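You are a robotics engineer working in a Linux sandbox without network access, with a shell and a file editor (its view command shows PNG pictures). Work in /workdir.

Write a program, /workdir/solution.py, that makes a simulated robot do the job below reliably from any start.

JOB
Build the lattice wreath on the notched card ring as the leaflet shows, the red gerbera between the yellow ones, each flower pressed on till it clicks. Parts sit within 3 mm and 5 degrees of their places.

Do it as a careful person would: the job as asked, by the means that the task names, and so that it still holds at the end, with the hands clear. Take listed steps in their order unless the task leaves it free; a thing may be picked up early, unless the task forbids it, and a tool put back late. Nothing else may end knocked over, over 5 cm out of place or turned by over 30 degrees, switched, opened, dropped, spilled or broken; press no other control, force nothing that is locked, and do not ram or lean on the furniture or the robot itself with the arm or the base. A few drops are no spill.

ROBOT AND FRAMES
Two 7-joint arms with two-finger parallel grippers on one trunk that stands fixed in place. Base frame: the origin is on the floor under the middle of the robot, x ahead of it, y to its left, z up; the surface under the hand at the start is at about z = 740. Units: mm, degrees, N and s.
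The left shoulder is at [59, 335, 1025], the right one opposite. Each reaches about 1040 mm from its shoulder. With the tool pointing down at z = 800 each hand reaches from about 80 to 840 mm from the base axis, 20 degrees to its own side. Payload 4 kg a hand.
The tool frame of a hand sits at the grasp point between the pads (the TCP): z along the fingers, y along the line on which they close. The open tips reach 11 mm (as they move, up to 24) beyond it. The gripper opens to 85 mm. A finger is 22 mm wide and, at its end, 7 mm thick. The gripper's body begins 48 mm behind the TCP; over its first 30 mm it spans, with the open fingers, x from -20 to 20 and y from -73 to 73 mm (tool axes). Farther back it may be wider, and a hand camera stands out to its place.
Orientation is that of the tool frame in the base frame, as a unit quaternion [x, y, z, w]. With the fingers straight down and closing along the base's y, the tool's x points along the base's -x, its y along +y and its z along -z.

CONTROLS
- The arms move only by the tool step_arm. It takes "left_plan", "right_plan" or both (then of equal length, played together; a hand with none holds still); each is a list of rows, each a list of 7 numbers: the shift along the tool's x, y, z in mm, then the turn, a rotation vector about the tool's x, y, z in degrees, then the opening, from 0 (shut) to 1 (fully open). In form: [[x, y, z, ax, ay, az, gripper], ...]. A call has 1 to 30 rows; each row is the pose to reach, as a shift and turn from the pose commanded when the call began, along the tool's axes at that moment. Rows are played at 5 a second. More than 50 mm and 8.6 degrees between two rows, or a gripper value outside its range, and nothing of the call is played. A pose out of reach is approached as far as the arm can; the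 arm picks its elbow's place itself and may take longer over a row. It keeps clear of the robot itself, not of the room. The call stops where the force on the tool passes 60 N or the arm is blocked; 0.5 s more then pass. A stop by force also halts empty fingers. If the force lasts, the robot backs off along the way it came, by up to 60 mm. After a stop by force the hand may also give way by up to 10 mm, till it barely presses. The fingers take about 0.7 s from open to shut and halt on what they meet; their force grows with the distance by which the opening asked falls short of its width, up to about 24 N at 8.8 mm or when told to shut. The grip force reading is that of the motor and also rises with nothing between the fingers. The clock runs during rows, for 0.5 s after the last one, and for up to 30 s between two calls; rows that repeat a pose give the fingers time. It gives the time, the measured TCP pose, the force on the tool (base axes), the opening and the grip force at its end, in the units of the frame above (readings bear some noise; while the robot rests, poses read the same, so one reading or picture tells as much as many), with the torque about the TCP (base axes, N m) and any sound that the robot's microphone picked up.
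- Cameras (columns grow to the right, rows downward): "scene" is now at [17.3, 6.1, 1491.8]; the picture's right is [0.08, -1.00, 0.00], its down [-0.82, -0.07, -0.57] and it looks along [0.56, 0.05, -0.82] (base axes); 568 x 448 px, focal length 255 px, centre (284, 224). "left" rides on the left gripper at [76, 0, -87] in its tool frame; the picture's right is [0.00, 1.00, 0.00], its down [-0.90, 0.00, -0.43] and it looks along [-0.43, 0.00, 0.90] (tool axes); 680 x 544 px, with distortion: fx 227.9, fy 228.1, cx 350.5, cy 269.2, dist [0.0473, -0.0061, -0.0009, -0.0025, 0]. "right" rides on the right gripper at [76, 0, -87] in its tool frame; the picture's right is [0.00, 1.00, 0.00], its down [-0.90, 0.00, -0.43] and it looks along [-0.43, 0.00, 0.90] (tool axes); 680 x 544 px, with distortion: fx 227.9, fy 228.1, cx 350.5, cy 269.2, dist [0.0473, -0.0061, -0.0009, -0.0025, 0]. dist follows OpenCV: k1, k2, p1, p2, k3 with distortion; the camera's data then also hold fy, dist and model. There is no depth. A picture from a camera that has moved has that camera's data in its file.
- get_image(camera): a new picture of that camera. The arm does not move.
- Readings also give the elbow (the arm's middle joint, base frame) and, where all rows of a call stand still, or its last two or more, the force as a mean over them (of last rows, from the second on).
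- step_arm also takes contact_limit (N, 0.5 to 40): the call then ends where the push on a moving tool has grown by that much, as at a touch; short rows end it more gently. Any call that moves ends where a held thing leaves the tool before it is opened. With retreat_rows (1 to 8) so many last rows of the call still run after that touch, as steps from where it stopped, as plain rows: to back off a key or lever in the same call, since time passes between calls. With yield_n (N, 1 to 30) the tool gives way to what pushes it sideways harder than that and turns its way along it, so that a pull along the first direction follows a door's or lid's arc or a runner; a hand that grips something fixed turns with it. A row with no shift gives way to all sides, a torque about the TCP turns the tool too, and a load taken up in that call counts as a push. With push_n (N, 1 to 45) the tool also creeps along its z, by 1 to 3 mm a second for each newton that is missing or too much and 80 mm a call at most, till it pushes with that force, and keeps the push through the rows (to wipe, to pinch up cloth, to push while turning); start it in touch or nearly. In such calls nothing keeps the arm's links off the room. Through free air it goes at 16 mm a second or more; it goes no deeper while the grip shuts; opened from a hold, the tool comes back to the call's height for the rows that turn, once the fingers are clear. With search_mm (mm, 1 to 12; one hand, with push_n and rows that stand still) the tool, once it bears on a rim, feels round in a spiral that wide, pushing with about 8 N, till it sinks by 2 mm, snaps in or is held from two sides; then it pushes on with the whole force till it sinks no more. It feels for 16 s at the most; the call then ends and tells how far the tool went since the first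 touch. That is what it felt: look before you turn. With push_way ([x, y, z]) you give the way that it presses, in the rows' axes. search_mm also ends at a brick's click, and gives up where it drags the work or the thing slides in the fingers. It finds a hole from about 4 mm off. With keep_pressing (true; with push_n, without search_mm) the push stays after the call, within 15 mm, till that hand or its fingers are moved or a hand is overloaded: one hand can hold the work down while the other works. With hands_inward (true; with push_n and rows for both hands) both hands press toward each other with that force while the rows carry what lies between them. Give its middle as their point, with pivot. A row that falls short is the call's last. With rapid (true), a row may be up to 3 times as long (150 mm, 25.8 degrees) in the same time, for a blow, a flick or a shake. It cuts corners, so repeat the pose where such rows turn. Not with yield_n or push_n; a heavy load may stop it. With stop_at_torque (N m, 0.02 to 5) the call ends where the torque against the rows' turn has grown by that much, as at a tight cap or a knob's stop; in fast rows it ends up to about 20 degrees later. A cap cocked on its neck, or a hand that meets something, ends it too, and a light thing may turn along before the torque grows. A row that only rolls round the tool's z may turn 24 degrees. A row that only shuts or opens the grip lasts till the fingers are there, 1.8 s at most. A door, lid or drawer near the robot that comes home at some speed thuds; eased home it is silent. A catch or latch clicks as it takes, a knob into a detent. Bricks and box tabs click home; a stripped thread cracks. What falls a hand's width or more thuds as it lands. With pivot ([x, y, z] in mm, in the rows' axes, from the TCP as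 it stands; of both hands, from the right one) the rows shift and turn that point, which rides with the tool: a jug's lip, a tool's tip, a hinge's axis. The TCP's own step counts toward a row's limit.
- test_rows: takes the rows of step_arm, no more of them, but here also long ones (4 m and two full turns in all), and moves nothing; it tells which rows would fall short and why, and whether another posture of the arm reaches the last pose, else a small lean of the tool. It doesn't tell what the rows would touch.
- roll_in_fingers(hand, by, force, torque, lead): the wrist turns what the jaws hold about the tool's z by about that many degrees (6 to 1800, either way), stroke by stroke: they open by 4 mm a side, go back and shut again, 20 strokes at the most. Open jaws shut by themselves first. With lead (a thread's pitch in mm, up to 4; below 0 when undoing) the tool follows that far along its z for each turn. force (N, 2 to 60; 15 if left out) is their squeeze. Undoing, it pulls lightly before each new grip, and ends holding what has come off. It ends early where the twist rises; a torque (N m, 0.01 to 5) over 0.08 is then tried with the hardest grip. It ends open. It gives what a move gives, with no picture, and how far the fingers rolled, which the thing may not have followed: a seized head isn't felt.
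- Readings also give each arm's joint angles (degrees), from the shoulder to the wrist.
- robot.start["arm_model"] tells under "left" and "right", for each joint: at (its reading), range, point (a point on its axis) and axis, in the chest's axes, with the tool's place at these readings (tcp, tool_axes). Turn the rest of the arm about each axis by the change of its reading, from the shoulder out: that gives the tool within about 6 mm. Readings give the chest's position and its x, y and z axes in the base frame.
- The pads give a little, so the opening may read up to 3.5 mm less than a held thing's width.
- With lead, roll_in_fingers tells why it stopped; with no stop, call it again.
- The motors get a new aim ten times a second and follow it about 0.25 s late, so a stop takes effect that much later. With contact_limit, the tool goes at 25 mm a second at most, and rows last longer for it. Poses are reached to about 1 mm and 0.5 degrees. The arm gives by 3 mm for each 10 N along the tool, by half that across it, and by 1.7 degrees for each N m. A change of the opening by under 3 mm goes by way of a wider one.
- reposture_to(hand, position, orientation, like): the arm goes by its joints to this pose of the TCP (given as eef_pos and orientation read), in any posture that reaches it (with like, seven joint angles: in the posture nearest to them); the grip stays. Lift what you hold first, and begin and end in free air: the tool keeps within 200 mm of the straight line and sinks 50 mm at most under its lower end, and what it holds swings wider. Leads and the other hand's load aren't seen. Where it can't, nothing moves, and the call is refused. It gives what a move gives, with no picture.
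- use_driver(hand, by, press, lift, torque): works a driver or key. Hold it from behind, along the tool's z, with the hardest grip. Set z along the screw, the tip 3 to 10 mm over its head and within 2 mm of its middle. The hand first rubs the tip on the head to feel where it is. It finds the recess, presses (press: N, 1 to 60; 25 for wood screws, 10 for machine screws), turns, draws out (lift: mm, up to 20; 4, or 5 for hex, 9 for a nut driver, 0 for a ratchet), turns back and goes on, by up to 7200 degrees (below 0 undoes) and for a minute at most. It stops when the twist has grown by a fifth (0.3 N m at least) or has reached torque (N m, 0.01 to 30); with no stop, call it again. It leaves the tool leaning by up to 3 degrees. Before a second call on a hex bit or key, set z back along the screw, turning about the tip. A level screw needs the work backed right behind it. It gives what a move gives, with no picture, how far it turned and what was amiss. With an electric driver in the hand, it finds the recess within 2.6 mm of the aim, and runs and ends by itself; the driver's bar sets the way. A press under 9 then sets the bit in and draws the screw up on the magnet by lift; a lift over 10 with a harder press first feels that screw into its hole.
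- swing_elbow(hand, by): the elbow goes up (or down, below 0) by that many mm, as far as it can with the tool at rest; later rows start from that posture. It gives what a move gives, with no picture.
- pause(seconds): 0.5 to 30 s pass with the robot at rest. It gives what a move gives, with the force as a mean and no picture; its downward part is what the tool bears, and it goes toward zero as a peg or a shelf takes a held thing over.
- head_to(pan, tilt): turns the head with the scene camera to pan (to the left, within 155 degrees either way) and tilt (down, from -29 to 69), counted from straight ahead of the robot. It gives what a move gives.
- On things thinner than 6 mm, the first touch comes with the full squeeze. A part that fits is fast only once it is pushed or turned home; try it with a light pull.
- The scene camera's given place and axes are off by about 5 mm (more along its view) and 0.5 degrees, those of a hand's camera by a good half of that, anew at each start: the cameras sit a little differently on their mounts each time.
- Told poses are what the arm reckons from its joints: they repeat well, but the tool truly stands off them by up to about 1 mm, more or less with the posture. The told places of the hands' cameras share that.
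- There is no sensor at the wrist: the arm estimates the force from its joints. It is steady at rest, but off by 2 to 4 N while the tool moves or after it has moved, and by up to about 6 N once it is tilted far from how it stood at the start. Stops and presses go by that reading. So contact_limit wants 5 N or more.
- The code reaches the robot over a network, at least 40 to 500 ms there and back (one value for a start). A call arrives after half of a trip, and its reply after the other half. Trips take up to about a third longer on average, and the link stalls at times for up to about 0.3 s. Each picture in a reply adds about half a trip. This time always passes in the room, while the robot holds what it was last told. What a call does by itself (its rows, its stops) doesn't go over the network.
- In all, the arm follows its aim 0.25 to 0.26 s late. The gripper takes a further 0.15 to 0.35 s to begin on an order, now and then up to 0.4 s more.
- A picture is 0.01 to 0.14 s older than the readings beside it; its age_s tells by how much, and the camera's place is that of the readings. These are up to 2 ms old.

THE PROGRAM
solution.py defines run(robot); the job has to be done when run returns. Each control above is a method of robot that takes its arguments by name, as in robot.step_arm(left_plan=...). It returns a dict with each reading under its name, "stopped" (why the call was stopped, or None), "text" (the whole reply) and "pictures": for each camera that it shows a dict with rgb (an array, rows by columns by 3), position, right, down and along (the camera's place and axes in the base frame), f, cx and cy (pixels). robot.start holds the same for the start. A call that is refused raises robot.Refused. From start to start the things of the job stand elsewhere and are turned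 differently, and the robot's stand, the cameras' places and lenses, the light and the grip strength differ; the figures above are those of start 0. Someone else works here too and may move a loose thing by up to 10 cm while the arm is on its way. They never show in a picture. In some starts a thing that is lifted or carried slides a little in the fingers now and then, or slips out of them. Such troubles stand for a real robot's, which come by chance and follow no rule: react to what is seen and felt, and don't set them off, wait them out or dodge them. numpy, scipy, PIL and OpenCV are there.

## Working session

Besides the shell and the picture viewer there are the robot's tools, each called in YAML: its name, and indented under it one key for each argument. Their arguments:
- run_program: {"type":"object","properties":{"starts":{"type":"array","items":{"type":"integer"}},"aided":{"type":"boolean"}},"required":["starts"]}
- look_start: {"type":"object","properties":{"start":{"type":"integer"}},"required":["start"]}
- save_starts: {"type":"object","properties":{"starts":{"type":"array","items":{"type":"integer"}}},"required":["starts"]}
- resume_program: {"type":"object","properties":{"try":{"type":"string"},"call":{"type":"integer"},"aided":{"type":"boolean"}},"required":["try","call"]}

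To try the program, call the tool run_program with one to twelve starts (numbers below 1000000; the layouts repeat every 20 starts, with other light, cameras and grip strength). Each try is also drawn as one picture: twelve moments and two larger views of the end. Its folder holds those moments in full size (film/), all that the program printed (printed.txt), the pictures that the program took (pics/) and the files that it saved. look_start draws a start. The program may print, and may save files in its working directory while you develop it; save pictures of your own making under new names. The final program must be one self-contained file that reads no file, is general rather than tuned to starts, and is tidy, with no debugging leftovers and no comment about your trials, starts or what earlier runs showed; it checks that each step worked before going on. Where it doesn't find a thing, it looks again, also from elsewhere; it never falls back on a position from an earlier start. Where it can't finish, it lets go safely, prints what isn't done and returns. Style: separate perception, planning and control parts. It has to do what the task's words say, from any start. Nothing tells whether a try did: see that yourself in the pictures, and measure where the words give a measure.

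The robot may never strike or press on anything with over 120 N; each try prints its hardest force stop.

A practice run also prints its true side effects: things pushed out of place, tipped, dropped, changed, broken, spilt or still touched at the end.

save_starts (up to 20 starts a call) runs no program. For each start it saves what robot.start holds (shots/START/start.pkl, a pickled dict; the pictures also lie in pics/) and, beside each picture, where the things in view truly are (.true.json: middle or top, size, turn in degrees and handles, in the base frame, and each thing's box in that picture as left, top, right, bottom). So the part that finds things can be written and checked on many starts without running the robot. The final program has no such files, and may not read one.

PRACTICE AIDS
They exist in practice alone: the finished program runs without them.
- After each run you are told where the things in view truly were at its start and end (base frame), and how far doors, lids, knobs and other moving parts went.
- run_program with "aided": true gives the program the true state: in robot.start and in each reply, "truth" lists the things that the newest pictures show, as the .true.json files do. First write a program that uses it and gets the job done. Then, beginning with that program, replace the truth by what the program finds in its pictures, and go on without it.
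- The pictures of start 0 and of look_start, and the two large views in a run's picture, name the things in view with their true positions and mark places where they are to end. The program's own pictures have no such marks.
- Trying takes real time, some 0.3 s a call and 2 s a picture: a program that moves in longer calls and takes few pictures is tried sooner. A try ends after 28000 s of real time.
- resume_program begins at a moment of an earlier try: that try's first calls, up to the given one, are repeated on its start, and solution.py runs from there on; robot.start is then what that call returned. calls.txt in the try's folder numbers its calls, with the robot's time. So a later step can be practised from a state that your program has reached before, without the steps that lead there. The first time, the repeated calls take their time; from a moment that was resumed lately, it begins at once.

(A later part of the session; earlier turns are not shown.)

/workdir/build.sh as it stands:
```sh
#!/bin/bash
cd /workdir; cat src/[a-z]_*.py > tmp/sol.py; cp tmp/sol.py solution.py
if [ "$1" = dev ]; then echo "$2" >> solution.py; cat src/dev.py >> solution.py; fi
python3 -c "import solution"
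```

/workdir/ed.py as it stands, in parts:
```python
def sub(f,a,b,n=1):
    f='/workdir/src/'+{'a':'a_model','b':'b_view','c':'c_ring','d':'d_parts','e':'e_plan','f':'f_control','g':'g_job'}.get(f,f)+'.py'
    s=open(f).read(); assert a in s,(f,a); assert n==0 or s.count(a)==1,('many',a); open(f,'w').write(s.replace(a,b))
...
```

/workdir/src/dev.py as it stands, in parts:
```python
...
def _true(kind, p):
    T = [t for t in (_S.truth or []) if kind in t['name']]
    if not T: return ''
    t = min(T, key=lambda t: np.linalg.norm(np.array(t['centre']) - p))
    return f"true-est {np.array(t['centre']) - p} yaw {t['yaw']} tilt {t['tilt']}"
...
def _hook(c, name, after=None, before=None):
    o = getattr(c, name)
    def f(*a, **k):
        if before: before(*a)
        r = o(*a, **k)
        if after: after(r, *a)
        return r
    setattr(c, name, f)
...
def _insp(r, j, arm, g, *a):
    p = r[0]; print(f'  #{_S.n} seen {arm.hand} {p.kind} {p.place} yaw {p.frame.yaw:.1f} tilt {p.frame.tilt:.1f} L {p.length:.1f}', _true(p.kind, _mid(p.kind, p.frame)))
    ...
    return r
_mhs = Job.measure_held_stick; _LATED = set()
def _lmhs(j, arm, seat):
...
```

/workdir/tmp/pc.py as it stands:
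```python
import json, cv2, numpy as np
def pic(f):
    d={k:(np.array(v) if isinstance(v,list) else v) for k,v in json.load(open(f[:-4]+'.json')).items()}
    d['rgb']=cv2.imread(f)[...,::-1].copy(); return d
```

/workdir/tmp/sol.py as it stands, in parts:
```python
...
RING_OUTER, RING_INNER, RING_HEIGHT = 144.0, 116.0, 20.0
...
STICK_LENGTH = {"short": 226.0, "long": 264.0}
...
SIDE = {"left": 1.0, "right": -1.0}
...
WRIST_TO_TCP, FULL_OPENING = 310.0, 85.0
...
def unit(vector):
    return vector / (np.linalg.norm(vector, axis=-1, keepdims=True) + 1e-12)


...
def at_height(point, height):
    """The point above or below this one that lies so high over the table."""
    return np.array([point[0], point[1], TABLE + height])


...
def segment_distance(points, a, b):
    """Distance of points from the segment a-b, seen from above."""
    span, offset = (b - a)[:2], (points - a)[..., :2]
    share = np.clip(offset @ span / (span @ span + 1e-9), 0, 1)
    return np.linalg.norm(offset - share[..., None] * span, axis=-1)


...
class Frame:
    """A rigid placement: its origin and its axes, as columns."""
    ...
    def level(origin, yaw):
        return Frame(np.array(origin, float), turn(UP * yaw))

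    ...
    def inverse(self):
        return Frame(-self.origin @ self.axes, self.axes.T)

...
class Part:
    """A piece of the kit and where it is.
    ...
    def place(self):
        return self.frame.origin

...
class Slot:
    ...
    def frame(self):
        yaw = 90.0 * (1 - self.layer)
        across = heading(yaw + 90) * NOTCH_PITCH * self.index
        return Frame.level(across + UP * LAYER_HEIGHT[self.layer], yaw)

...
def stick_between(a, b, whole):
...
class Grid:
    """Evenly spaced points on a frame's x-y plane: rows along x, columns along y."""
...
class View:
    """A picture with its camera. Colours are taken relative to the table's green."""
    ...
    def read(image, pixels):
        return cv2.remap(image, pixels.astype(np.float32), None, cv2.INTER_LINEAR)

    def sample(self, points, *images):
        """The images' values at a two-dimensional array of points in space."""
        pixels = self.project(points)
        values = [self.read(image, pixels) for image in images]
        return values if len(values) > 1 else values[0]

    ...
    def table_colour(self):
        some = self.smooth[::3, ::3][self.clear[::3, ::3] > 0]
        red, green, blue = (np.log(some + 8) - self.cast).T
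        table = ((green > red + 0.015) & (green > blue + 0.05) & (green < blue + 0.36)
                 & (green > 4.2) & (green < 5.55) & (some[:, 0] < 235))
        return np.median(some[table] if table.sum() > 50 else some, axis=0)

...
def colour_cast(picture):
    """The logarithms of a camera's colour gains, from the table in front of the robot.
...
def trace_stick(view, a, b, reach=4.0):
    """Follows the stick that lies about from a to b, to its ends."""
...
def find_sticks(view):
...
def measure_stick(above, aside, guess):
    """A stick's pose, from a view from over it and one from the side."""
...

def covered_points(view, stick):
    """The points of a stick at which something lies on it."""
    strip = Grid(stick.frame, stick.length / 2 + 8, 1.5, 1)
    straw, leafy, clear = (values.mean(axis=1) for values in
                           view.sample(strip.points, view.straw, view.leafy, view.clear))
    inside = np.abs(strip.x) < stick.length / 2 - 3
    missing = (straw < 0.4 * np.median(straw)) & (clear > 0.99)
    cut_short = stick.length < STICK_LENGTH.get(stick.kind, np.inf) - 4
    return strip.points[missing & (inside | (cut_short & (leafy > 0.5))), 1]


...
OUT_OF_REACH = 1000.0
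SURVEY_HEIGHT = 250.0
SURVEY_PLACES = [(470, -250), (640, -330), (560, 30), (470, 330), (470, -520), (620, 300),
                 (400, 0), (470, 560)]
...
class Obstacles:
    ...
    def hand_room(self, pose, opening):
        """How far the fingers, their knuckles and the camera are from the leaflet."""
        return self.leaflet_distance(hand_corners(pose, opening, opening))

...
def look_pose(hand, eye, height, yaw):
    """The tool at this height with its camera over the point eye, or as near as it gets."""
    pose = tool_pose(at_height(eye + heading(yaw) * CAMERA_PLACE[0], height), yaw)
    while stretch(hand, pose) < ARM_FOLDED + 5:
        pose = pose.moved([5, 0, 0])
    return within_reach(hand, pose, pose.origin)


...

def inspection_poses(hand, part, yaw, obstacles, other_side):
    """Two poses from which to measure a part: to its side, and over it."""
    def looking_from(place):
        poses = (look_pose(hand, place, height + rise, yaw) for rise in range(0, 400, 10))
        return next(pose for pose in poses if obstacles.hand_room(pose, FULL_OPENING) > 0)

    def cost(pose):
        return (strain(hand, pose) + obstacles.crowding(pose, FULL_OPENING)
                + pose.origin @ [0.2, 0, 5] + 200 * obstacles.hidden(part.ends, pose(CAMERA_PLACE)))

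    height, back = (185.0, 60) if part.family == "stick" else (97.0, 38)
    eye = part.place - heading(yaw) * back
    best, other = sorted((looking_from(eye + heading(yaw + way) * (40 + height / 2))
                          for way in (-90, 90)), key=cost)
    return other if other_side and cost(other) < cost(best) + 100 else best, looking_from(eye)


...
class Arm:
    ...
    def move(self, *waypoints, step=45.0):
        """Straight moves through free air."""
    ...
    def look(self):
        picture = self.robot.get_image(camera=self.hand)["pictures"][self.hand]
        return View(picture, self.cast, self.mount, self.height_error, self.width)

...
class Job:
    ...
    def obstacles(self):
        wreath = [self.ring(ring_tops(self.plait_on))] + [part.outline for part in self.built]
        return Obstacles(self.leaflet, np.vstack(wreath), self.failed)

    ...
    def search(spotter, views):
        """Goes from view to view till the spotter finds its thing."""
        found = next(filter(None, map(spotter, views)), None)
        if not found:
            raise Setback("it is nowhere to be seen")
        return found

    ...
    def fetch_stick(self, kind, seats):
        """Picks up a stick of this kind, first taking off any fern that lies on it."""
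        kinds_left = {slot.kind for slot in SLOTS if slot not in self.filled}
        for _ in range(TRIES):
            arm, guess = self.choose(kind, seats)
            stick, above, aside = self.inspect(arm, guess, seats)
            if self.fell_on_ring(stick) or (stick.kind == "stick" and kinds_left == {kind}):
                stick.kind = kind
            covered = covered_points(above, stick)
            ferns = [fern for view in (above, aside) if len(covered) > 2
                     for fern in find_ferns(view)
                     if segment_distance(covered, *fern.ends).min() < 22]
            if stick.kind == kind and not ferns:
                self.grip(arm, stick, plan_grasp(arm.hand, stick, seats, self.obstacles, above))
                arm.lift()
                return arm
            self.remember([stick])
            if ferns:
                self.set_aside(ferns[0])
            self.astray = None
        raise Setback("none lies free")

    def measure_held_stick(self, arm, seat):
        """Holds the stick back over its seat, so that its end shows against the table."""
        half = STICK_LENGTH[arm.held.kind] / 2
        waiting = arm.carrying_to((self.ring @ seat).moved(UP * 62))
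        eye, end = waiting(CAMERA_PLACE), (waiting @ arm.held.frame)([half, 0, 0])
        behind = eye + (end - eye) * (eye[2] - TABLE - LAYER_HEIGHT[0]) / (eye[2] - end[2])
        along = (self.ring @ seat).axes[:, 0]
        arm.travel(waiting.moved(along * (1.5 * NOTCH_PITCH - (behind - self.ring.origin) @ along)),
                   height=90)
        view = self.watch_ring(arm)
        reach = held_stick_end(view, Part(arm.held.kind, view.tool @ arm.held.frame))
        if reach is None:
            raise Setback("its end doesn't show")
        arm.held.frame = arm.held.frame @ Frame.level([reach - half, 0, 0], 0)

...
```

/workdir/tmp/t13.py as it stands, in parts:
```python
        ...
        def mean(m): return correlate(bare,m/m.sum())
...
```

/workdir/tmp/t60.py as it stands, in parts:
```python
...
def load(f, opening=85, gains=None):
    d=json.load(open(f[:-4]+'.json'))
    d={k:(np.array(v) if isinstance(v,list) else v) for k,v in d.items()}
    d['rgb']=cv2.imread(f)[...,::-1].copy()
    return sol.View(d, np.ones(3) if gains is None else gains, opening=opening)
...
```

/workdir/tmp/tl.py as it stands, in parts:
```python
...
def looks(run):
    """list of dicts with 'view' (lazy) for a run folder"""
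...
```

View /workdir/tmp/o.png

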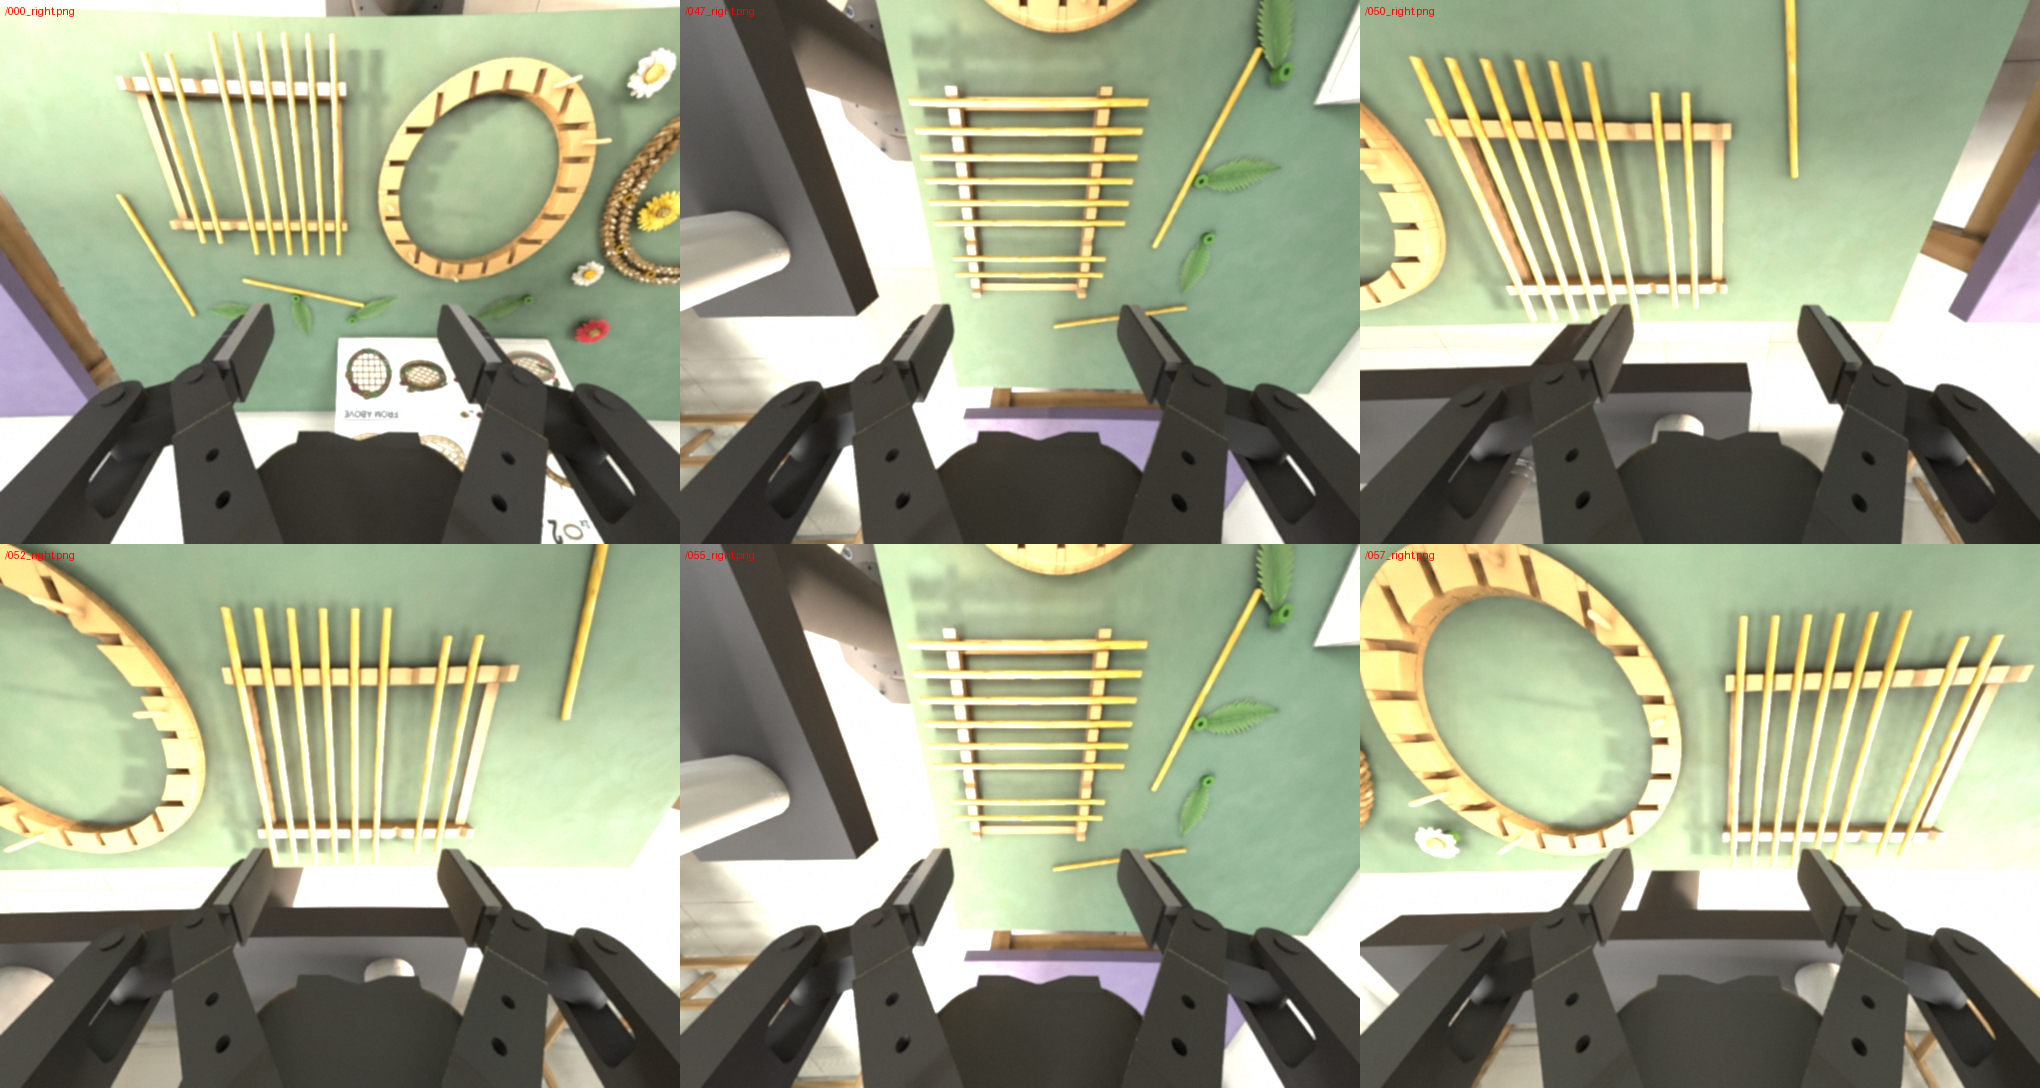

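```bash
cd /workdir/tmp; nproc; ls -d ../runs/*/log.pkl | cut -d/ -f3 | cut -c1-3 | sort | uniq -c | tr '\n' ' '; cat > sdb.py <<'E'
"""database of stick inspections with truth"""
import pickle,glob,json,os,sys,numpy as np
from multiprocessing import Pool
from tl import looks
def one(d):
    run=d.split('/')[2]
    try: L=list(looks(run).values())
    except Exception as e: return []
    out=[]
    I=[l for l in L if l['where'][-1]=='inspect' or (len(l['where'])>1 and l['where'][-2]=='inspect')]
    k=0
    while k+1<len(I):
        a,b=I[k],I[k+1]
        same=a['guess'] and b['guess'] and np.allclose(a['guess'][1][0],b['guess'][1][0]) and b['n']-a['n']<=4
        if not same: k+=1; continue
        k+=2
        if a['guess'][0] in('stick','short','long') and a['file'] and b['file'] and b['truth']:
            out.append(dict(run=run,aside=a,above=b))
    over=[dict(run=run,over=l) for l in L if 'overviews' in l['where'] and l['file'] and l['truth'] and l['filled']<10 and l['ring']]
    return out+over
if __name__=='__main__':
    D=[d for d in sorted(glob.glob('../runs/*/log.pkl')) if d.split('/')[2][:3] in('014','028','029','030','031','034','035','037')]
    with Pool(8) as p: R=sum(p.map(one,D),[])
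    pickle.dump(R,open('sdb.pkl','wb')); print(len(D),sum('above' in r for r in R),sum('over' in r for r in R))
E
python3 sdb.py; sed -n 1,30p cam.py
```

```text
2
      1 008       2 009       8 010       6 011       8 012       8 013      12 014      12 015       6 016       4 017       4 018       1 019      10 025      12 026      12 028      12 029      10 030       4 031       8 033       8 034       8 035       8 037 74 1001 520
import numpy as np, cv2, pickle
def proj(p,P):
    P=np.asarray(P,float); d=P-p['position']
    z=d@p['along']; x=d@p['right']/z; y=d@p['down']/z
    k=p.get('dist')
    if k is not None:
        r2=x*x+y*y; s=1+k[0]*r2+k[1]*r2*r2+k[4]*r2**3
        x,y=x*s+2*k[2]*x*y+k[3]*(r2+2*x*x), y*s+k[2]*(r2+2*y*y)+2*k[3]*x*y
        x=np.where((r2>4)|(z<=0),-99,x)
    return np.stack([p['cx']+p['f']*x,p['cy']+p.get('fy',p['f'])*y],-1)
def ray(p,uv):
    uv=np.asarray(uv,float).reshape(-1,1,2)
    K=np.array([[p['f'],0,p['cx']],[0,p.get('fy',p['f']),p['cy']],[0,0,1]])
    n=cv2.undistortPointsIter(uv,K,np.array(p.get('dist',np.zeros(5)),float),None,None,(3,50,1e-9)).reshape(-1,2)
    return n[:,:1]*p['right']+n[:,1:]*p['down']+p['along']
def onz(p,uv,z):
    r=ray(p,uv); return p['position']+r*((z-p['position'][2])/r[:,2:])
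def tri(obs):
    A=np.zeros((3,3));b=np.zeros(3)
    for p,uv in obs:
        r=ray(p,uv)[0]; r/=np.linalg.norm(r); M=np.eye(3)-np.outer(r,r); A+=M;b+=M@p['position']
    X=np.linalg.solve(A,b)
    return X,[ (proj(p,X)-uv).round(1) for p,uv in obs]
def plane(p,o,eu,ev,w,h,s):
    u,v=np.meshgrid((np.arange(int(w*s))/s-w/2),(np.arange(int(h*s))/s-h/2))
    P=np.array(o)+u[...,None]*np.array(eu)+v[...,None]*np.array(ev)
    m=proj(p,P).astype(np.float32)
    return cv2.remap(p['rgb'],m[...,0],m[...,1],cv2.INTER_CUBIC)
def ortho(p,c,w,h,s): return plane(p,c,[0,-1,0],[-1,0,0],w,h,s)
def load(f): return pickle.load(open(f,'rb'))['pic']
```

```bash
cd /workdir/tmp; cat > sreg.py <<'E'
"""regression of measure_stick / find_sticks against truth: sreg.py NAME [insp|over] [filter]"""
import pickle,sys,functools,numpy as np,os
os.environ['OMP_NUM_THREADS']='1'
from multiprocessing import Pool
from sol import *
from pc import pic
cv2.setNumThreads(1)
R=pickle.load(open('sdb.pkl','rb'))
@functools.lru_cache(None)
def cast(run,h): return colour_cast(pic(f'../runs/{run}/pics/000_{h}.png'))
def V(r,k): l=r[k]; return View(pic(l['file']),cast(r['run'],l['hand']),l['mount'],l['he'],l['w'])
def G(r): k,f,n=r['above']['guess']; return Part(k,Frame(*f),n)
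def truths(l):
    return [Part('long' if 'long' in t['name'] else 'short',Frame.level(t['centre'],t['yaw']),264. if 'long' in t['name'] else 226.) for t in l['truth'] if 'stick' in t['name']]
def match(s,T):
    c=[(max(abs(t.frame.inverse()(s.ends)[:,1])),t) for t in T if abs(t.frame.inverse()(s.place)[0])<140]
    if not c: return None
    d,t=min(c,key=lambda x:x[0])
    if d>9: return None
    x=np.sort(t.frame.inverse()(s.ends)[:,0])
    return dict(kind=s.kind,true=t.kind,side=d,e=np.array([-x[0],x[1]])-t.length/2,dz=s.place[2]-t.place[2],doubt=s.doubtful)
def insp(i):
    r=R[i]; ring=Frame(*r['above']['ring']); g=G(r)
    s=measure_stick(V(r,'above'),V(r,'aside'),g)
    onring=segment_distance(ring.origin,*g.ends)<RING_OUTER
    return dict(i=i,run=r['run'],n=r['above']['n'],ring=onring,found=bool(s),m=s and match(s,truths(r['above'])))
def over(i):
    r=R[i]; ring=Frame(*r['over']['ring']); v=V(r,'over')
    return [dict(i=i,run=r['run'],n=r['over']['n'],ring=segment_distance(ring.origin,*s.ends)<RING_OUTER,found=True,m=match(s,truths(r['over'])),doubt=s.doubtful) for s in find_sticks(v)]
def cls(o):
    m=o['m']
    if not o['found']: return 'none'
    if not m: return 'phantom'+'?'*bool(o.get('doubt'))
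    if m['kind']=='stick': return 'unknown'
    if m['kind']!=m['true']: return 'WRONG'
    return 'ok' if abs(m['e']).max()<6 else 'rough'
def summary(O):
    from collections import Counter
    for name,f in (('2035',lambda o:'2035' in o['run'] and not o['ring']),('table',lambda o:'2035' not in o['run'] and not o['ring']),('ring',lambda o:o['ring'])):
        S=[o for o in O if f(o)]; E=np.array([o['m']['e'] for o in S if o['m'] and cls(o)=='ok']).ravel()
        print(name,dict(sorted(Counter(map(cls,S)).items())),'ends mean %.2f sd %.2f'%(E.mean(),E.std()) if len(E) else '')
if __name__=='__main__':
    mode=sys.argv[2]; key='above' if mode=='insp' else 'over'
    I=[i for i,r in enumerate(R) if key in r and ('2035' not in r['run'] or i%3==0) and (len(sys.argv)<4 or sys.argv[3] in r['run'])]
    if mode=='over': I=I[::2]
    with Pool(2) as p: O=p.map(globals()[mode],I,chunksize=10)
    if mode=='over': O=sum(O,[])
    pickle.dump(O,open(f'sreg_{sys.argv[1]}_{mode}.pkl','wb')); summary(O)
E
time python3 sreg.py base insp; time python3 sreg.py base over
```

```text
2035 {'WRONG': 22, 'none': 2, 'rough': 1, 'unknown': 36} 
table {'none': 2, 'ok': 739, 'phantom': 9, 'rough': 11, 'unknown': 7} ends mean -0.14 sd 0.88
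ring {'WRONG': 3, 'ok': 27, 'rough': 3, 'unknown': 17} ends mean -0.52 sd 0.86
2035 {'WRONG': 23, 'ok': 68, 'rough': 77, 'unknown': 71} ends mean -1.29 sd 2.09
table {'ok': 285, 'phantom': 14, 'phantom?': 32, 'rough': 98, 'unknown': 105} ends mean 2.18 sd 2.51
ring {'WRONG': 50, 'ok': 1, 'rough': 40, 'unknown': 93} ends mean 1.47 sd 0.31
real	1m14.962s
user	1m58.843s
sys	0m19.696s

real	0m30.150s
user	0m51.087s
sys	0m5.978s
```

```bash
cd /workdir/tmp; cat > t71.py <<'E'
from sreg import *
np.set_printoptions(suppress=True,precision=1,linewidth=200)
O=pickle.load(open(f'sreg_{sys.argv[1]}_insp.pkl','rb'))
S=[o for o in O if not o['ring'] and cls(o) in('rough','unknown','WRONG')]
S=[o for o in S if '2035' not in o['run']][:22]+[o for o in S if '2035' in o['run']][::5][:12]
ims=[]
for o in S:
    r=R[o['i']]; v=V(r,'above'); s=measure_stick(v,V(r,'aside'),G(r))
    g=Grid(s.frame,200,14,2); im=v.sample(g.points,v.rgb).transpose(1,0,2).copy()
    for e in (-1,1): x=int(400+e*s.length); cv2.line(im,(x,0),(x,10),(255,0,0),1)
    cv2.putText(im,f"{o['run']} {o['n']} {o['m']['e']}",(2,52),0,0.35,(0,0,0)); ims.append(im)
ims+=[ims[0]*0]*(len(ims)%2)
cv2.imwrite('o.png',np.hstack([np.vstack(ims[:len(ims)//2]),np.vstack(ims[len(ims)//2:])])[...,::-1])
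E
python3 t71.py base; cat > t72.py <<'E'
from sreg import *
np.set_printoptions(suppress=True,precision=2,linewidth=200)
r=[r for r in R if '2035' in r['run'] and 'above' in r][0]
v=V(r,'above'); s=measure_stick(v,V(r,'aside'),G(r)); print(v.table_colour,v.cast)
g=Grid(s.frame,170,7.5,2)
c,st,w=v.sample(g.points,v.smooth,v.straw,v.warm)
for i in range(0,len(g.x),16):
    k=np.abs(g.y)<=2; e=np.abs(g.y)>=6
    print(int(g.points[i,15,0]),c[i,k].mean(0).round(),c[i,e].mean(0).round(),'straw %.2f %.2f warm %.2f %.2f'%(st[i,k].mean(),st[i,e].min(),w[i,k].mean(),w[i,e].min()))
E
python3 t72.py
```

```text
[166.86 187.71 151.17] [-0.    0.   -0.02]
311 [255. 255. 255.] [255. 255. 255.] straw 0.43 0.43 warm 0.11 0.11
319 [254. 255. 254.] [254. 254. 254.] straw 0.43 0.43 warm 0.11 0.11
327 [254. 254. 208.] [252. 254. 226.] straw 0.70 0.51 warm 0.11 0.10
335 [252. 253. 189.] [249. 255. 225.] straw 0.79 0.47 warm 0.11 0.07
343 [251. 252. 186.] [242. 251. 216.] straw 0.79 0.49 warm 0.11 0.04
351 [243. 241. 179.] [228. 238. 202.] straw 0.74 0.33 warm 0.12 0.04
359 [238. 237. 178.] [219. 227. 193.] straw 0.69 0.23 warm 0.12 0.05
367 [237. 233. 171.] [216. 220. 187.] straw 0.72 0.19 warm 0.13 0.09
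375 [243. 221. 158.] [251. 246. 231.] straw 0.87 0.44 warm 0.21 0.11
383 [233. 216. 150.] [222. 200. 169.] straw 0.79 0.46 warm 0.19 0.15
391 [234. 220. 152.] [165. 138.  95.] straw 0.80 0.14 warm 0.18 0.16
399 [243. 236. 171.] [183. 184. 147.] straw 0.79 0.01 warm 0.14 0.10
407 [245. 238. 174.] [197. 205. 167.] straw 0.79 0.17 warm 0.14 0.06
415 [245. 235. 174.] [205. 211. 167.] straw 0.80 0.23 warm 0.16 0.06
423 [251. 246. 187.] [206. 211. 169.] straw 0.79 0.23 warm 0.13 0.07
431 [251. 245. 190.] [203. 207. 163.] straw 0.77 0.23 warm 0.14 0.07
439 [253. 251. 200.] [202. 207. 162.] straw 0.73 0.23 warm 0.12 0.07
447 [253. 251. 201.] [200. 205. 160.] straw 0.72 0.23 warm 0.12 0.07
455 [253. 252. 200.] [194. 200. 156.] straw 0.74 0.20 warm 0.12 0.07
463 [253. 252. 202.] [189. 197. 153.] straw 0.72 0.17 warm 0.12 0.06
471 [253. 252. 199.] [183. 190. 149.] straw 0.74 0.14 warm 0.12 0.06
479 [253. 251. 186.] [180. 188. 147.] straw 0.82 0.13 warm 0.12 0.06
487 [253. 249. 193.] [176. 183. 140.] straw 0.78 0.13 warm 0.13 0.07
495 [253. 251. 195.] [173. 181. 138.] straw 0.77 0.12 warm 0.12 0.06
503 [253. 252. 195.] [166. 174. 133.] straw 0.77 0.08 warm 0.12 0.06
511 [254. 253. 204.] [161. 167. 127.] straw 0.72 0.04 warm 0.12 0.06
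519 [254. 253. 195.] [151. 155. 118.] straw 0.78 -0.01 warm 0.12 0.08
527 [254. 253. 185.] [142. 146. 111.] straw 0.84 -0.08 warm 0.12 0.08
535 [254. 252. 179.] [125. 128.  98.] straw 0.88 -0.20 warm 0.12 0.08
543 [254. 247. 142.] [233. 208. 143.] straw 1.10 0.71 warm 0.14 0.17
551 [254. 248. 135.] [240. 208. 137.] straw 1.15 0.90 warm 0.14 0.18
559 [254. 251. 152.] [91. 88. 64.] straw 1.04 -0.44 warm 0.13 0.11
567 [255. 250. 143.] [127. 133. 103.] straw 1.10 -0.23 warm 0.13 0.04
575 [254. 248. 130.] [130. 140. 110.] straw 1.17 -0.22 warm 0.14 0.02
583 [254. 249. 133.] [133. 145. 115.] straw 1.14 -0.23 warm 0.13 0.02
591 [254. 250. 155.] [135. 150. 119.] straw 1.01 -0.22 warm 0.13 0.00
599 [163. 184. 149.] [155. 175. 141.] straw -0.03 -0.11 warm -0.01 -0.01
607 [168. 192. 155.] [168. 191. 154.] straw -0.01 -0.03 warm -0.02 -0.02
615 [168. 194. 156.] [168. 194. 156.] straw -0.02 -0.03 warm -0.02 -0.03
623 [168. 194. 157.] [167. 193. 155.] straw -0.02 -0.03 warm -0.03 -0.03
631 [165. 193. 155.] [167. 194. 156.] straw 0.00 -0.00 warm 0.00 -0.00
639 [0. 0. 0.] [0. 0. 0.] straw 0.00 0.00 warm 0.00 0.00
647 [0. 0. 0.] [0. 0. 0.] straw 0.00 0.00 warm 0.00 0.00
```

View /workdir/tmp/o.png

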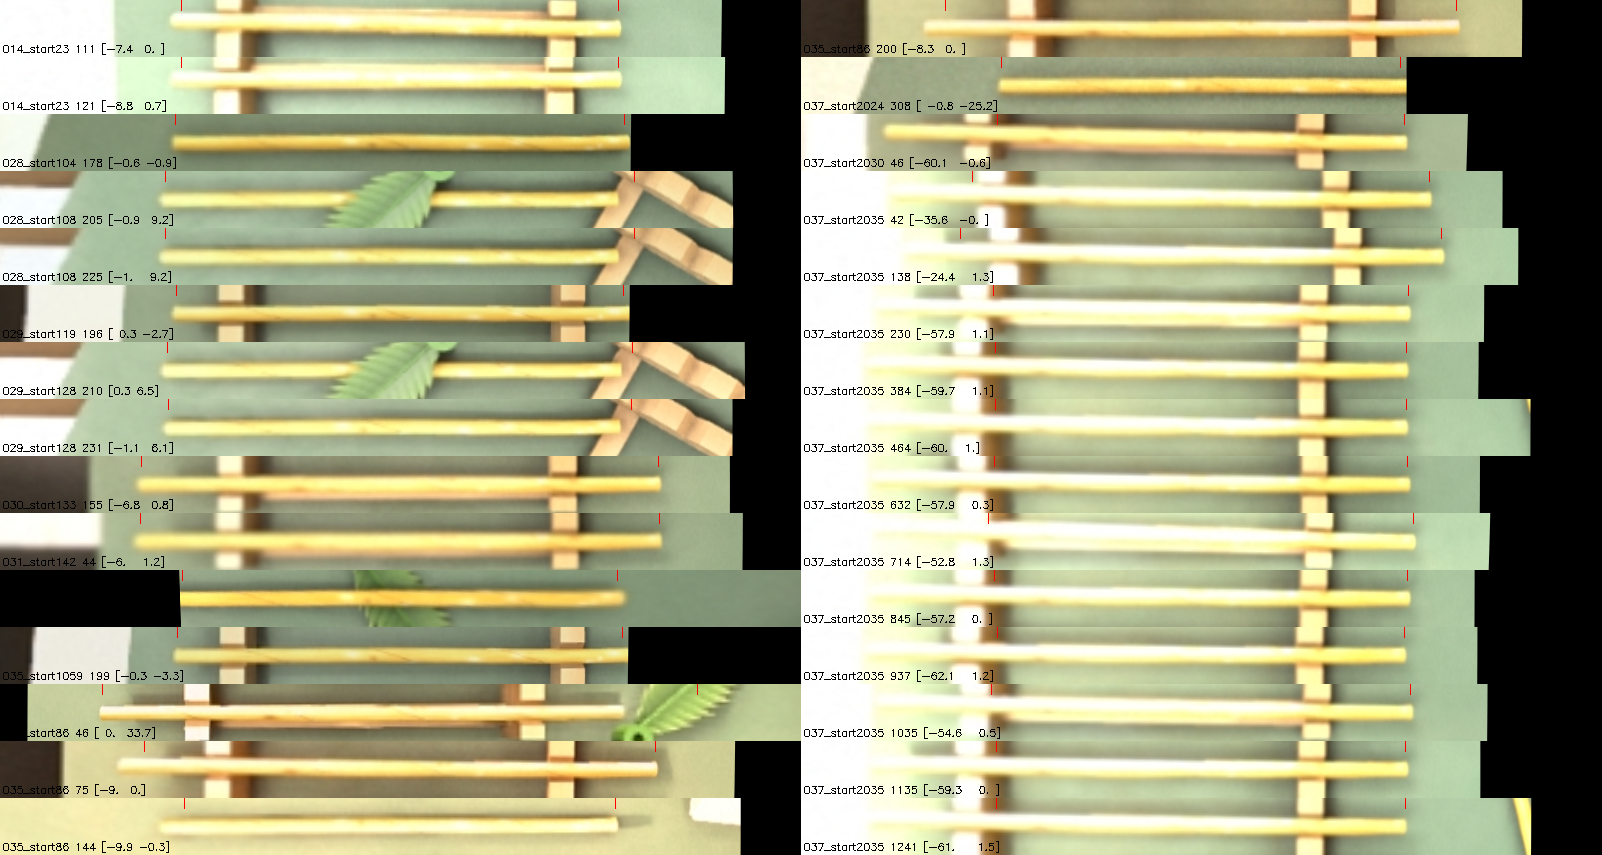

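```bash
cd /workdir/tmp; cat > t73.py <<'E'
from sreg import *
np.set_printoptions(suppress=True,precision=2,linewidth=200)
O=[o for o in pickle.load(open('sreg_base_insp.pkl','rb')) if not o['ring'] and o['m']]
def f(o):
    r=R[o['i']]; v=V(r,'above'); s=measure_stick(v,V(r,'aside'),G(r))
    far,near=sorted(s.ends,key=lambda e:e@v.tool.axes[:,0]); al=unit(far-near)
    T=min(truths(r['above']),key=lambda t:max(abs(t.frame.inverse()(s.ends)[:,1]))+(abs(t.frame.inverse()(s.place)[0])>140)*99)
    ef=(far-T.place)@al-T.length/2; en=(T.place-near)@al-T.length/2
    b=[np.median(v.sample(np.linspace(e+w*al*6,e+w*al*30,13)[None],v.straw)) for e,w in((far,1),(near,-1))]
    return o['run'],o['n'],cls(o),ef,en,*b
if __name__=='__main__':
    with Pool(2) as p: X=p.map(f,O,chunksize=10)
    pickle.dump(X,open('t73.pkl','wb'))
    A=np.array([x[3:] for x in X]); bad=A[:,0]<-5
    print('bad far',np.sort(A[bad,2]))
    print('good far pct',np.percentile(A[~bad,2],[5,25,50,75,90,95,99]))
    print('near pct',np.percentile(A[:,3],[5,25,50,75,90,95,99,100]))
    for x in X:
        if (abs(x[3])>5 or abs(x[4])>5) and '2035' not in x[0]: print(x[:3],np.array(x[3:]))
E
python3 t73.py
```

```text
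bad far [0.05 0.16 0.16 0.22 0.25 0.27 0.28 0.43 0.61 0.62 0.63 0.66 0.66 0.69 0.71 0.72 0.72 0.73 0.73 0.74 0.75 0.75 0.76 0.76 0.77 0.78 0.78 0.78 0.78 0.79 0.79 0.8  0.8  0.8  0.8  0.8  0.8  0.81 0.81
 0.81 0.81 0.81 0.81 0.82 0.82 0.82 0.82 0.83 0.83 0.84 0.84 0.85 0.85 0.85 0.85 0.85 0.86 0.87 0.87 0.88 0.88 0.88 0.88 0.89 0.92 0.93 0.94]
good far pct [-0.17  0.04  0.09  0.22  0.47  0.53  0.6 ]
near pct [-0.05  0.    0.02  0.04  0.07  0.1   0.37  0.84]
('014_start23', 111, 'rough') [-7.2  -0.11  0.16  0.03]
('014_start23', 121, 'rough') [-8.25  0.71  0.22  0.07]
('014_start23', 185, 'ok') [-5.21  0.19  0.16 -0.02]
('028_start108', 205, 'rough') [-0.86  9.23  0.06  0.7 ]
('028_start108', 225, 'rough') [-0.98  9.27  0.07  0.63]
('028_start115', 44, 'ok') [ 5.14 -0.59  0.45  0.06]
('029_start128', 210, 'rough') [0.31 6.55 0.08 0.67]
('029_start128', 231, 'rough') [-1.15  6.2   0.1   0.65]
('030_start133', 155, 'rough') [-6.5   0.7   0.05  0.07]
('031_start142', 44, 'rough') [-5.93  1.15  0.25  0.04]
('031_start158', 191, 'unknown') [-2.22 -6.33 -0.05  0.  ]
('035_start86', 46, 'unknown') [33.99 -0.02 -0.02  0.15]
('035_start86', 75, 'rough') [-9.    0.02  0.43  0.25]
('035_start86', 144, 'rough') [-9.95 -0.26  0.61  0.38]
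('035_start86', 200, 'rough') [-8.3   0.04  0.28  0.16]
('037_start2024', 308, 'unknown') [ -0.84 -25.19   0.06   0.  ]
('037_start2030', 46, 'unknown') [-59.77  -0.71   0.27   0.02]
```

```bash
cd /workdir; python3 - <<'E'
import sys; sys.path.insert(0,'/workdir')
from ed import *
sub('d','''def covered_points(view, stick):
''','''def away_from_camera(view, stick):
    """A stick's end on the side of the hand's camera, and its direction from there."""
    far, near = sorted(stick.ends, key=lambda end: end @ view.tool.axes[:, 0])
    return near, unit(far - near)


def may_be_longer(view, stick):
    """Whether the stick's length is an odd one, or its far end may be lost in glare."""
    near, along = away_from_camera(view, stick)
    beyond = near + np.outer(stick.length + np.arange(6, 31, 2), along)
    glare = np.median(view.sample(beyond[None], view.straw)) > 0.4
    return stick.kind == "stick" or (stick.kind == "short" and glare)


def with_far_end(above, beyond, stick):
    """The stick as long as a view from over its far end shows it, if that length is a known one."""
    near, along = away_from_camera(above, stick)
    trace = trace_stick(beyond, *stick.ends)
    if not trace:
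        return stick
    near_in_sight = above.sample(np.array([[near - 8 * along]]), above.clear).all()
    again = stick_between(near, near + along * max((trace.ends - near) @ along), near_in_sight)
    return again if again.kind in STICK_LENGTH else stick


def covered_points(view, stick):
''')
sub('e','''def inspection_poses(hand, part, yaw, obstacles, other_side):
    """Two poses from which to measure a part: to its side, and over it."""
    def looking_from(place):
        poses = (look_pose(hand, place, height + rise, yaw) for rise in range(0, 400, 10))
        return next(pose for pose in poses if obstacles.hand_room(pose, FULL_OPENING) > 0)

''','''def clear_look_pose(hand, eye, height, yaw, obstacles):
    """A pose for looking, raised as far as the leaflet makes it necessary."""
    poses = (look_pose(hand, eye, height + rise, yaw) for rise in range(0, 400, 10))
    return next(pose for pose in poses if obstacles.hand_room(pose, FULL_OPENING) > 0)


def inspection_poses(hand, part, yaw, obstacles, other_side):
    """Two poses from which to measure a part: to its side, and over it."""
    def looking_from(place):
        return clear_look_pose(hand, place, height, yaw, obstacles)

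''')
sub('e','''    height, back = (185.0, 60) if part.family''','''    height, back = (STICK_LOOK_HEIGHT, 60) if part.family''')
sub('e','''SURVEY_HEIGHT = 250.0
''','''SURVEY_HEIGHT, STICK_LOOK_HEIGHT = 250.0, 185.0
''')
sub('g','''                stick.kind = kind
            covered = covered_points(above, stick)
''','''                stick.kind = kind
            elif may_be_longer(above, stick):
                stick = self.follow_stick(arm, stick, above)
            covered = covered_points(above, stick)
''')
sub('g','''    def measure_held_stick(self, arm, seat):
''','''    def follow_stick(self, arm, stick, above):
        """Measures a stick's length again, with the camera straight over its far end."""
        near, along = away_from_camera(above, stick)
        arm.move(clear_look_pose(arm.hand, near + along * STICK_LENGTH["short"], STICK_LOOK_HEIGHT,
                                 arm.yaw, self.obstacles))
        return with_far_end(above, arm.look(), stick)

    def measure_held_stick(self, arm, seat):
''')
p='/workdir/src/dev.py'
s=open(p).read()
s=s.replace('''_mhs = Job.measure_held_stick;''','''_hook(Job, 'follow_stick', lambda r, j, arm, s, a: print(f'  #{_S.n} FOLLOW {s.kind} {s.length:.0f} -> {r.kind} {r.length:.0f} at {arm.aim.origin}', _true('stick', r.place)))
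if globals().get('_FOLLOW'):
    def may_be_longer(v, s): return True
_mhs = Job.measure_held_stick;''')
open(p,'w').write(s)
E
./build.sh dev; python3 tmp/undefined.py tmp/sol.py; ls shots | tr '\n' ' '; ls tmp/t6*.py
```

```text
unused globals ['Slot', 'run']
unused methods []
long lines []
0 1 10 1000 1001 1002 1003 1004 1005 1006 1007 1008 1009 1010 1011 1012 1013 1014 1015 1016 1017 1018 1019 1020 1021 1022 1023 1024 1025 1026 1027 1028 1029 1030 1031 1032 1033 1034 1035 1036 1037 1038 1039 11 12 13 14 15 16 17 18 19 2 3 4 5 6 7 8 9 tmp/t6.py
tmp/t60.py
tmp/t61.py
tmp/t62.py
tmp/t63.py
tmp/t64.py
tmp/t65.py
tmp/t66.py
tmp/t67.py
tmp/t68.py
tmp/t69.py
```

```bash
cd /workdir/tmp; cat > t74.py <<'E'
"""rank starts by how bright the table gets in the hand cameras"""
import glob,re,sys
from sol import *
from pc import pic
D={}
for d in sorted(glob.glob('../runs/*_start*/pics'))+sorted(glob.glob('../shots/*/pics')):
    m=re.search(r'(?:start|shots/)(\d+)/pics',d)
    if m: D.setdefault(int(m.group(1)),d)
X=[]
for s,d in D.items():
    row=[]
    for h in SIDE:
        try: p=pic(f'{d}/000_{h}.png')
        except Exception: break
        v=View(p,colour_cast(p),opening=85)
        g=Grid(Frame.level(at_height([560,0],0),0),200,560,0.25)
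        c,cl=v.sample(g.points,v.smooth,v.clear)
        r=ndimage.percentile_filter(np.where(cl>0.99,c[...,0],0),30,15)
        row+=[v.table_colour[0],np.percentile(r[cl>0.99],97)]
    else: X.append((s,'runs' in d,*np.round(row).astype(int)))
X.sort(key=lambda x:-max(x[2],x[4])-max(x[3],x[5]))
print(len(X))
for x in X[:22]: print(*x)
print('dim');
for x in sorted(X,key=lambda x:min(x[2],x[4]))[:6]: print(*x)
E
python3 t74.py
```

```text
192
3 True 151 161 195 229
86 True 161 233 189 232
1008 False 189 209 122 129
30 True 184 206 163 182
133 True 137 145 171 207
1034 False 179 199 123 139
2033 True 144 154 180 196
1011 True 130 148 172 203
87 True 146 168 178 197
1066 True 139 177 169 206
42 True 132 144 175 199
106 True 173 199 153 179
2035 True 154 180 160 212
1 True 179 192 111 119
23 True 125 133 168 203
128 True 144 159 177 192
84 True 137 189 169 199
1026 False 152 197 164 203
124 True 173 193 147 159
91 True 170 196 150 173
27 True 156 181 172 190
1005 True 173 189 147 165
dim
118 True 133 143 82 92
19 True 127 140 89 98
152 True 105 127 97 124
12 True 112 123 100 126
2038 True 101 118 117 146
1042 True 125 135 102 124
```

save_starts:
  starts: [3000,3001,3002,3003,3004,3005,3006,3007,3008,3009,3010,3011,3012,3013,3014,3015,3016,3017,3018,3019]

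```text
shots/3000: start.pkl, pics/000_scene.true.json, pics/000_right.true.json, pics/000_left.true.json
shots/3001: start.pkl, pics/000_scene.true.json, pics/000_right.true.json, pics/000_left.true.json
shots/3002: start.pkl, pics/000_scene.true.json, pics/000_right.true.json, pics/000_left.true.json
shots/3003: start.pkl, pics/000_scene.true.json, pics/000_right.true.json, pics/000_left.true.json
shots/3004: start.pkl, pics/000_scene.true.json, pics/000_right.true.json, pics/000_left.true.json
shots/3005: start.pkl, pics/000_scene.true.json, pics/000_right.true.json, pics/000_left.true.json
shots/3006: start.pkl, pics/000_scene.true.json, pics/000_right.true.json, pics/000_left.true.json
shots/3007: start.pkl, pics/000_scene.true.json, pics/000_right.true.json, pics/000_left.true.json
shots/3008: start.pkl, pics/000_scene.true.json, pics/000_right.true.json, pics/000_left.true.json
shots/3009: start.pkl, pics/000_scene.true.json, pics/000_right.true.json, pics/000_left.true.json
shots/3010: start.pkl, pics/000_scene.true.json, pics/000_right.true.json, pics/000_left.true.json
shots/3011: start.pkl, pics/000_scene.true.json, pics/000_right.true.json, pics/000_left.true.json
shots/3012: start.pkl, pics/000_scene.true.json, pics/000_right.true.json, pics/000_left.true.json
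shots/3013: start.pkl, pics/000_scene.true.json, pics/000_right.true.json, pics/000_left.true.json
shots/3014: start.pkl, pics/000_scene.true.json, pics/000_right.true.json, pics/000_left.true.json
shots/3015: start.pkl, pics/000_scene.true.json, pics/000_right.true.json, pics/000_left.true.json
shots/3016: start.pkl, pics/000_scene.true.json, pics/000_right.true.json, pics/000_left.true.json
shots/3017: start.pkl, pics/000_scene.true.json, pics/000_right.true.json, pics/000_left.true.json
shots/3018: start.pkl, pics/000_scene.true.json, pics/000_right.true.json, pics/000_left.true.json
shots/3019: start.pkl, pics/000_scene.true.json, pics/000_right.true.json, pics/000_left.true.json
```

```bash
cd /workdir/tmp; python3 t74.py | grep -E "^30[0-9][0-9]"; cd ..; ./build.sh dev "_FOLLOW=1"
```

```text
(no output)
```

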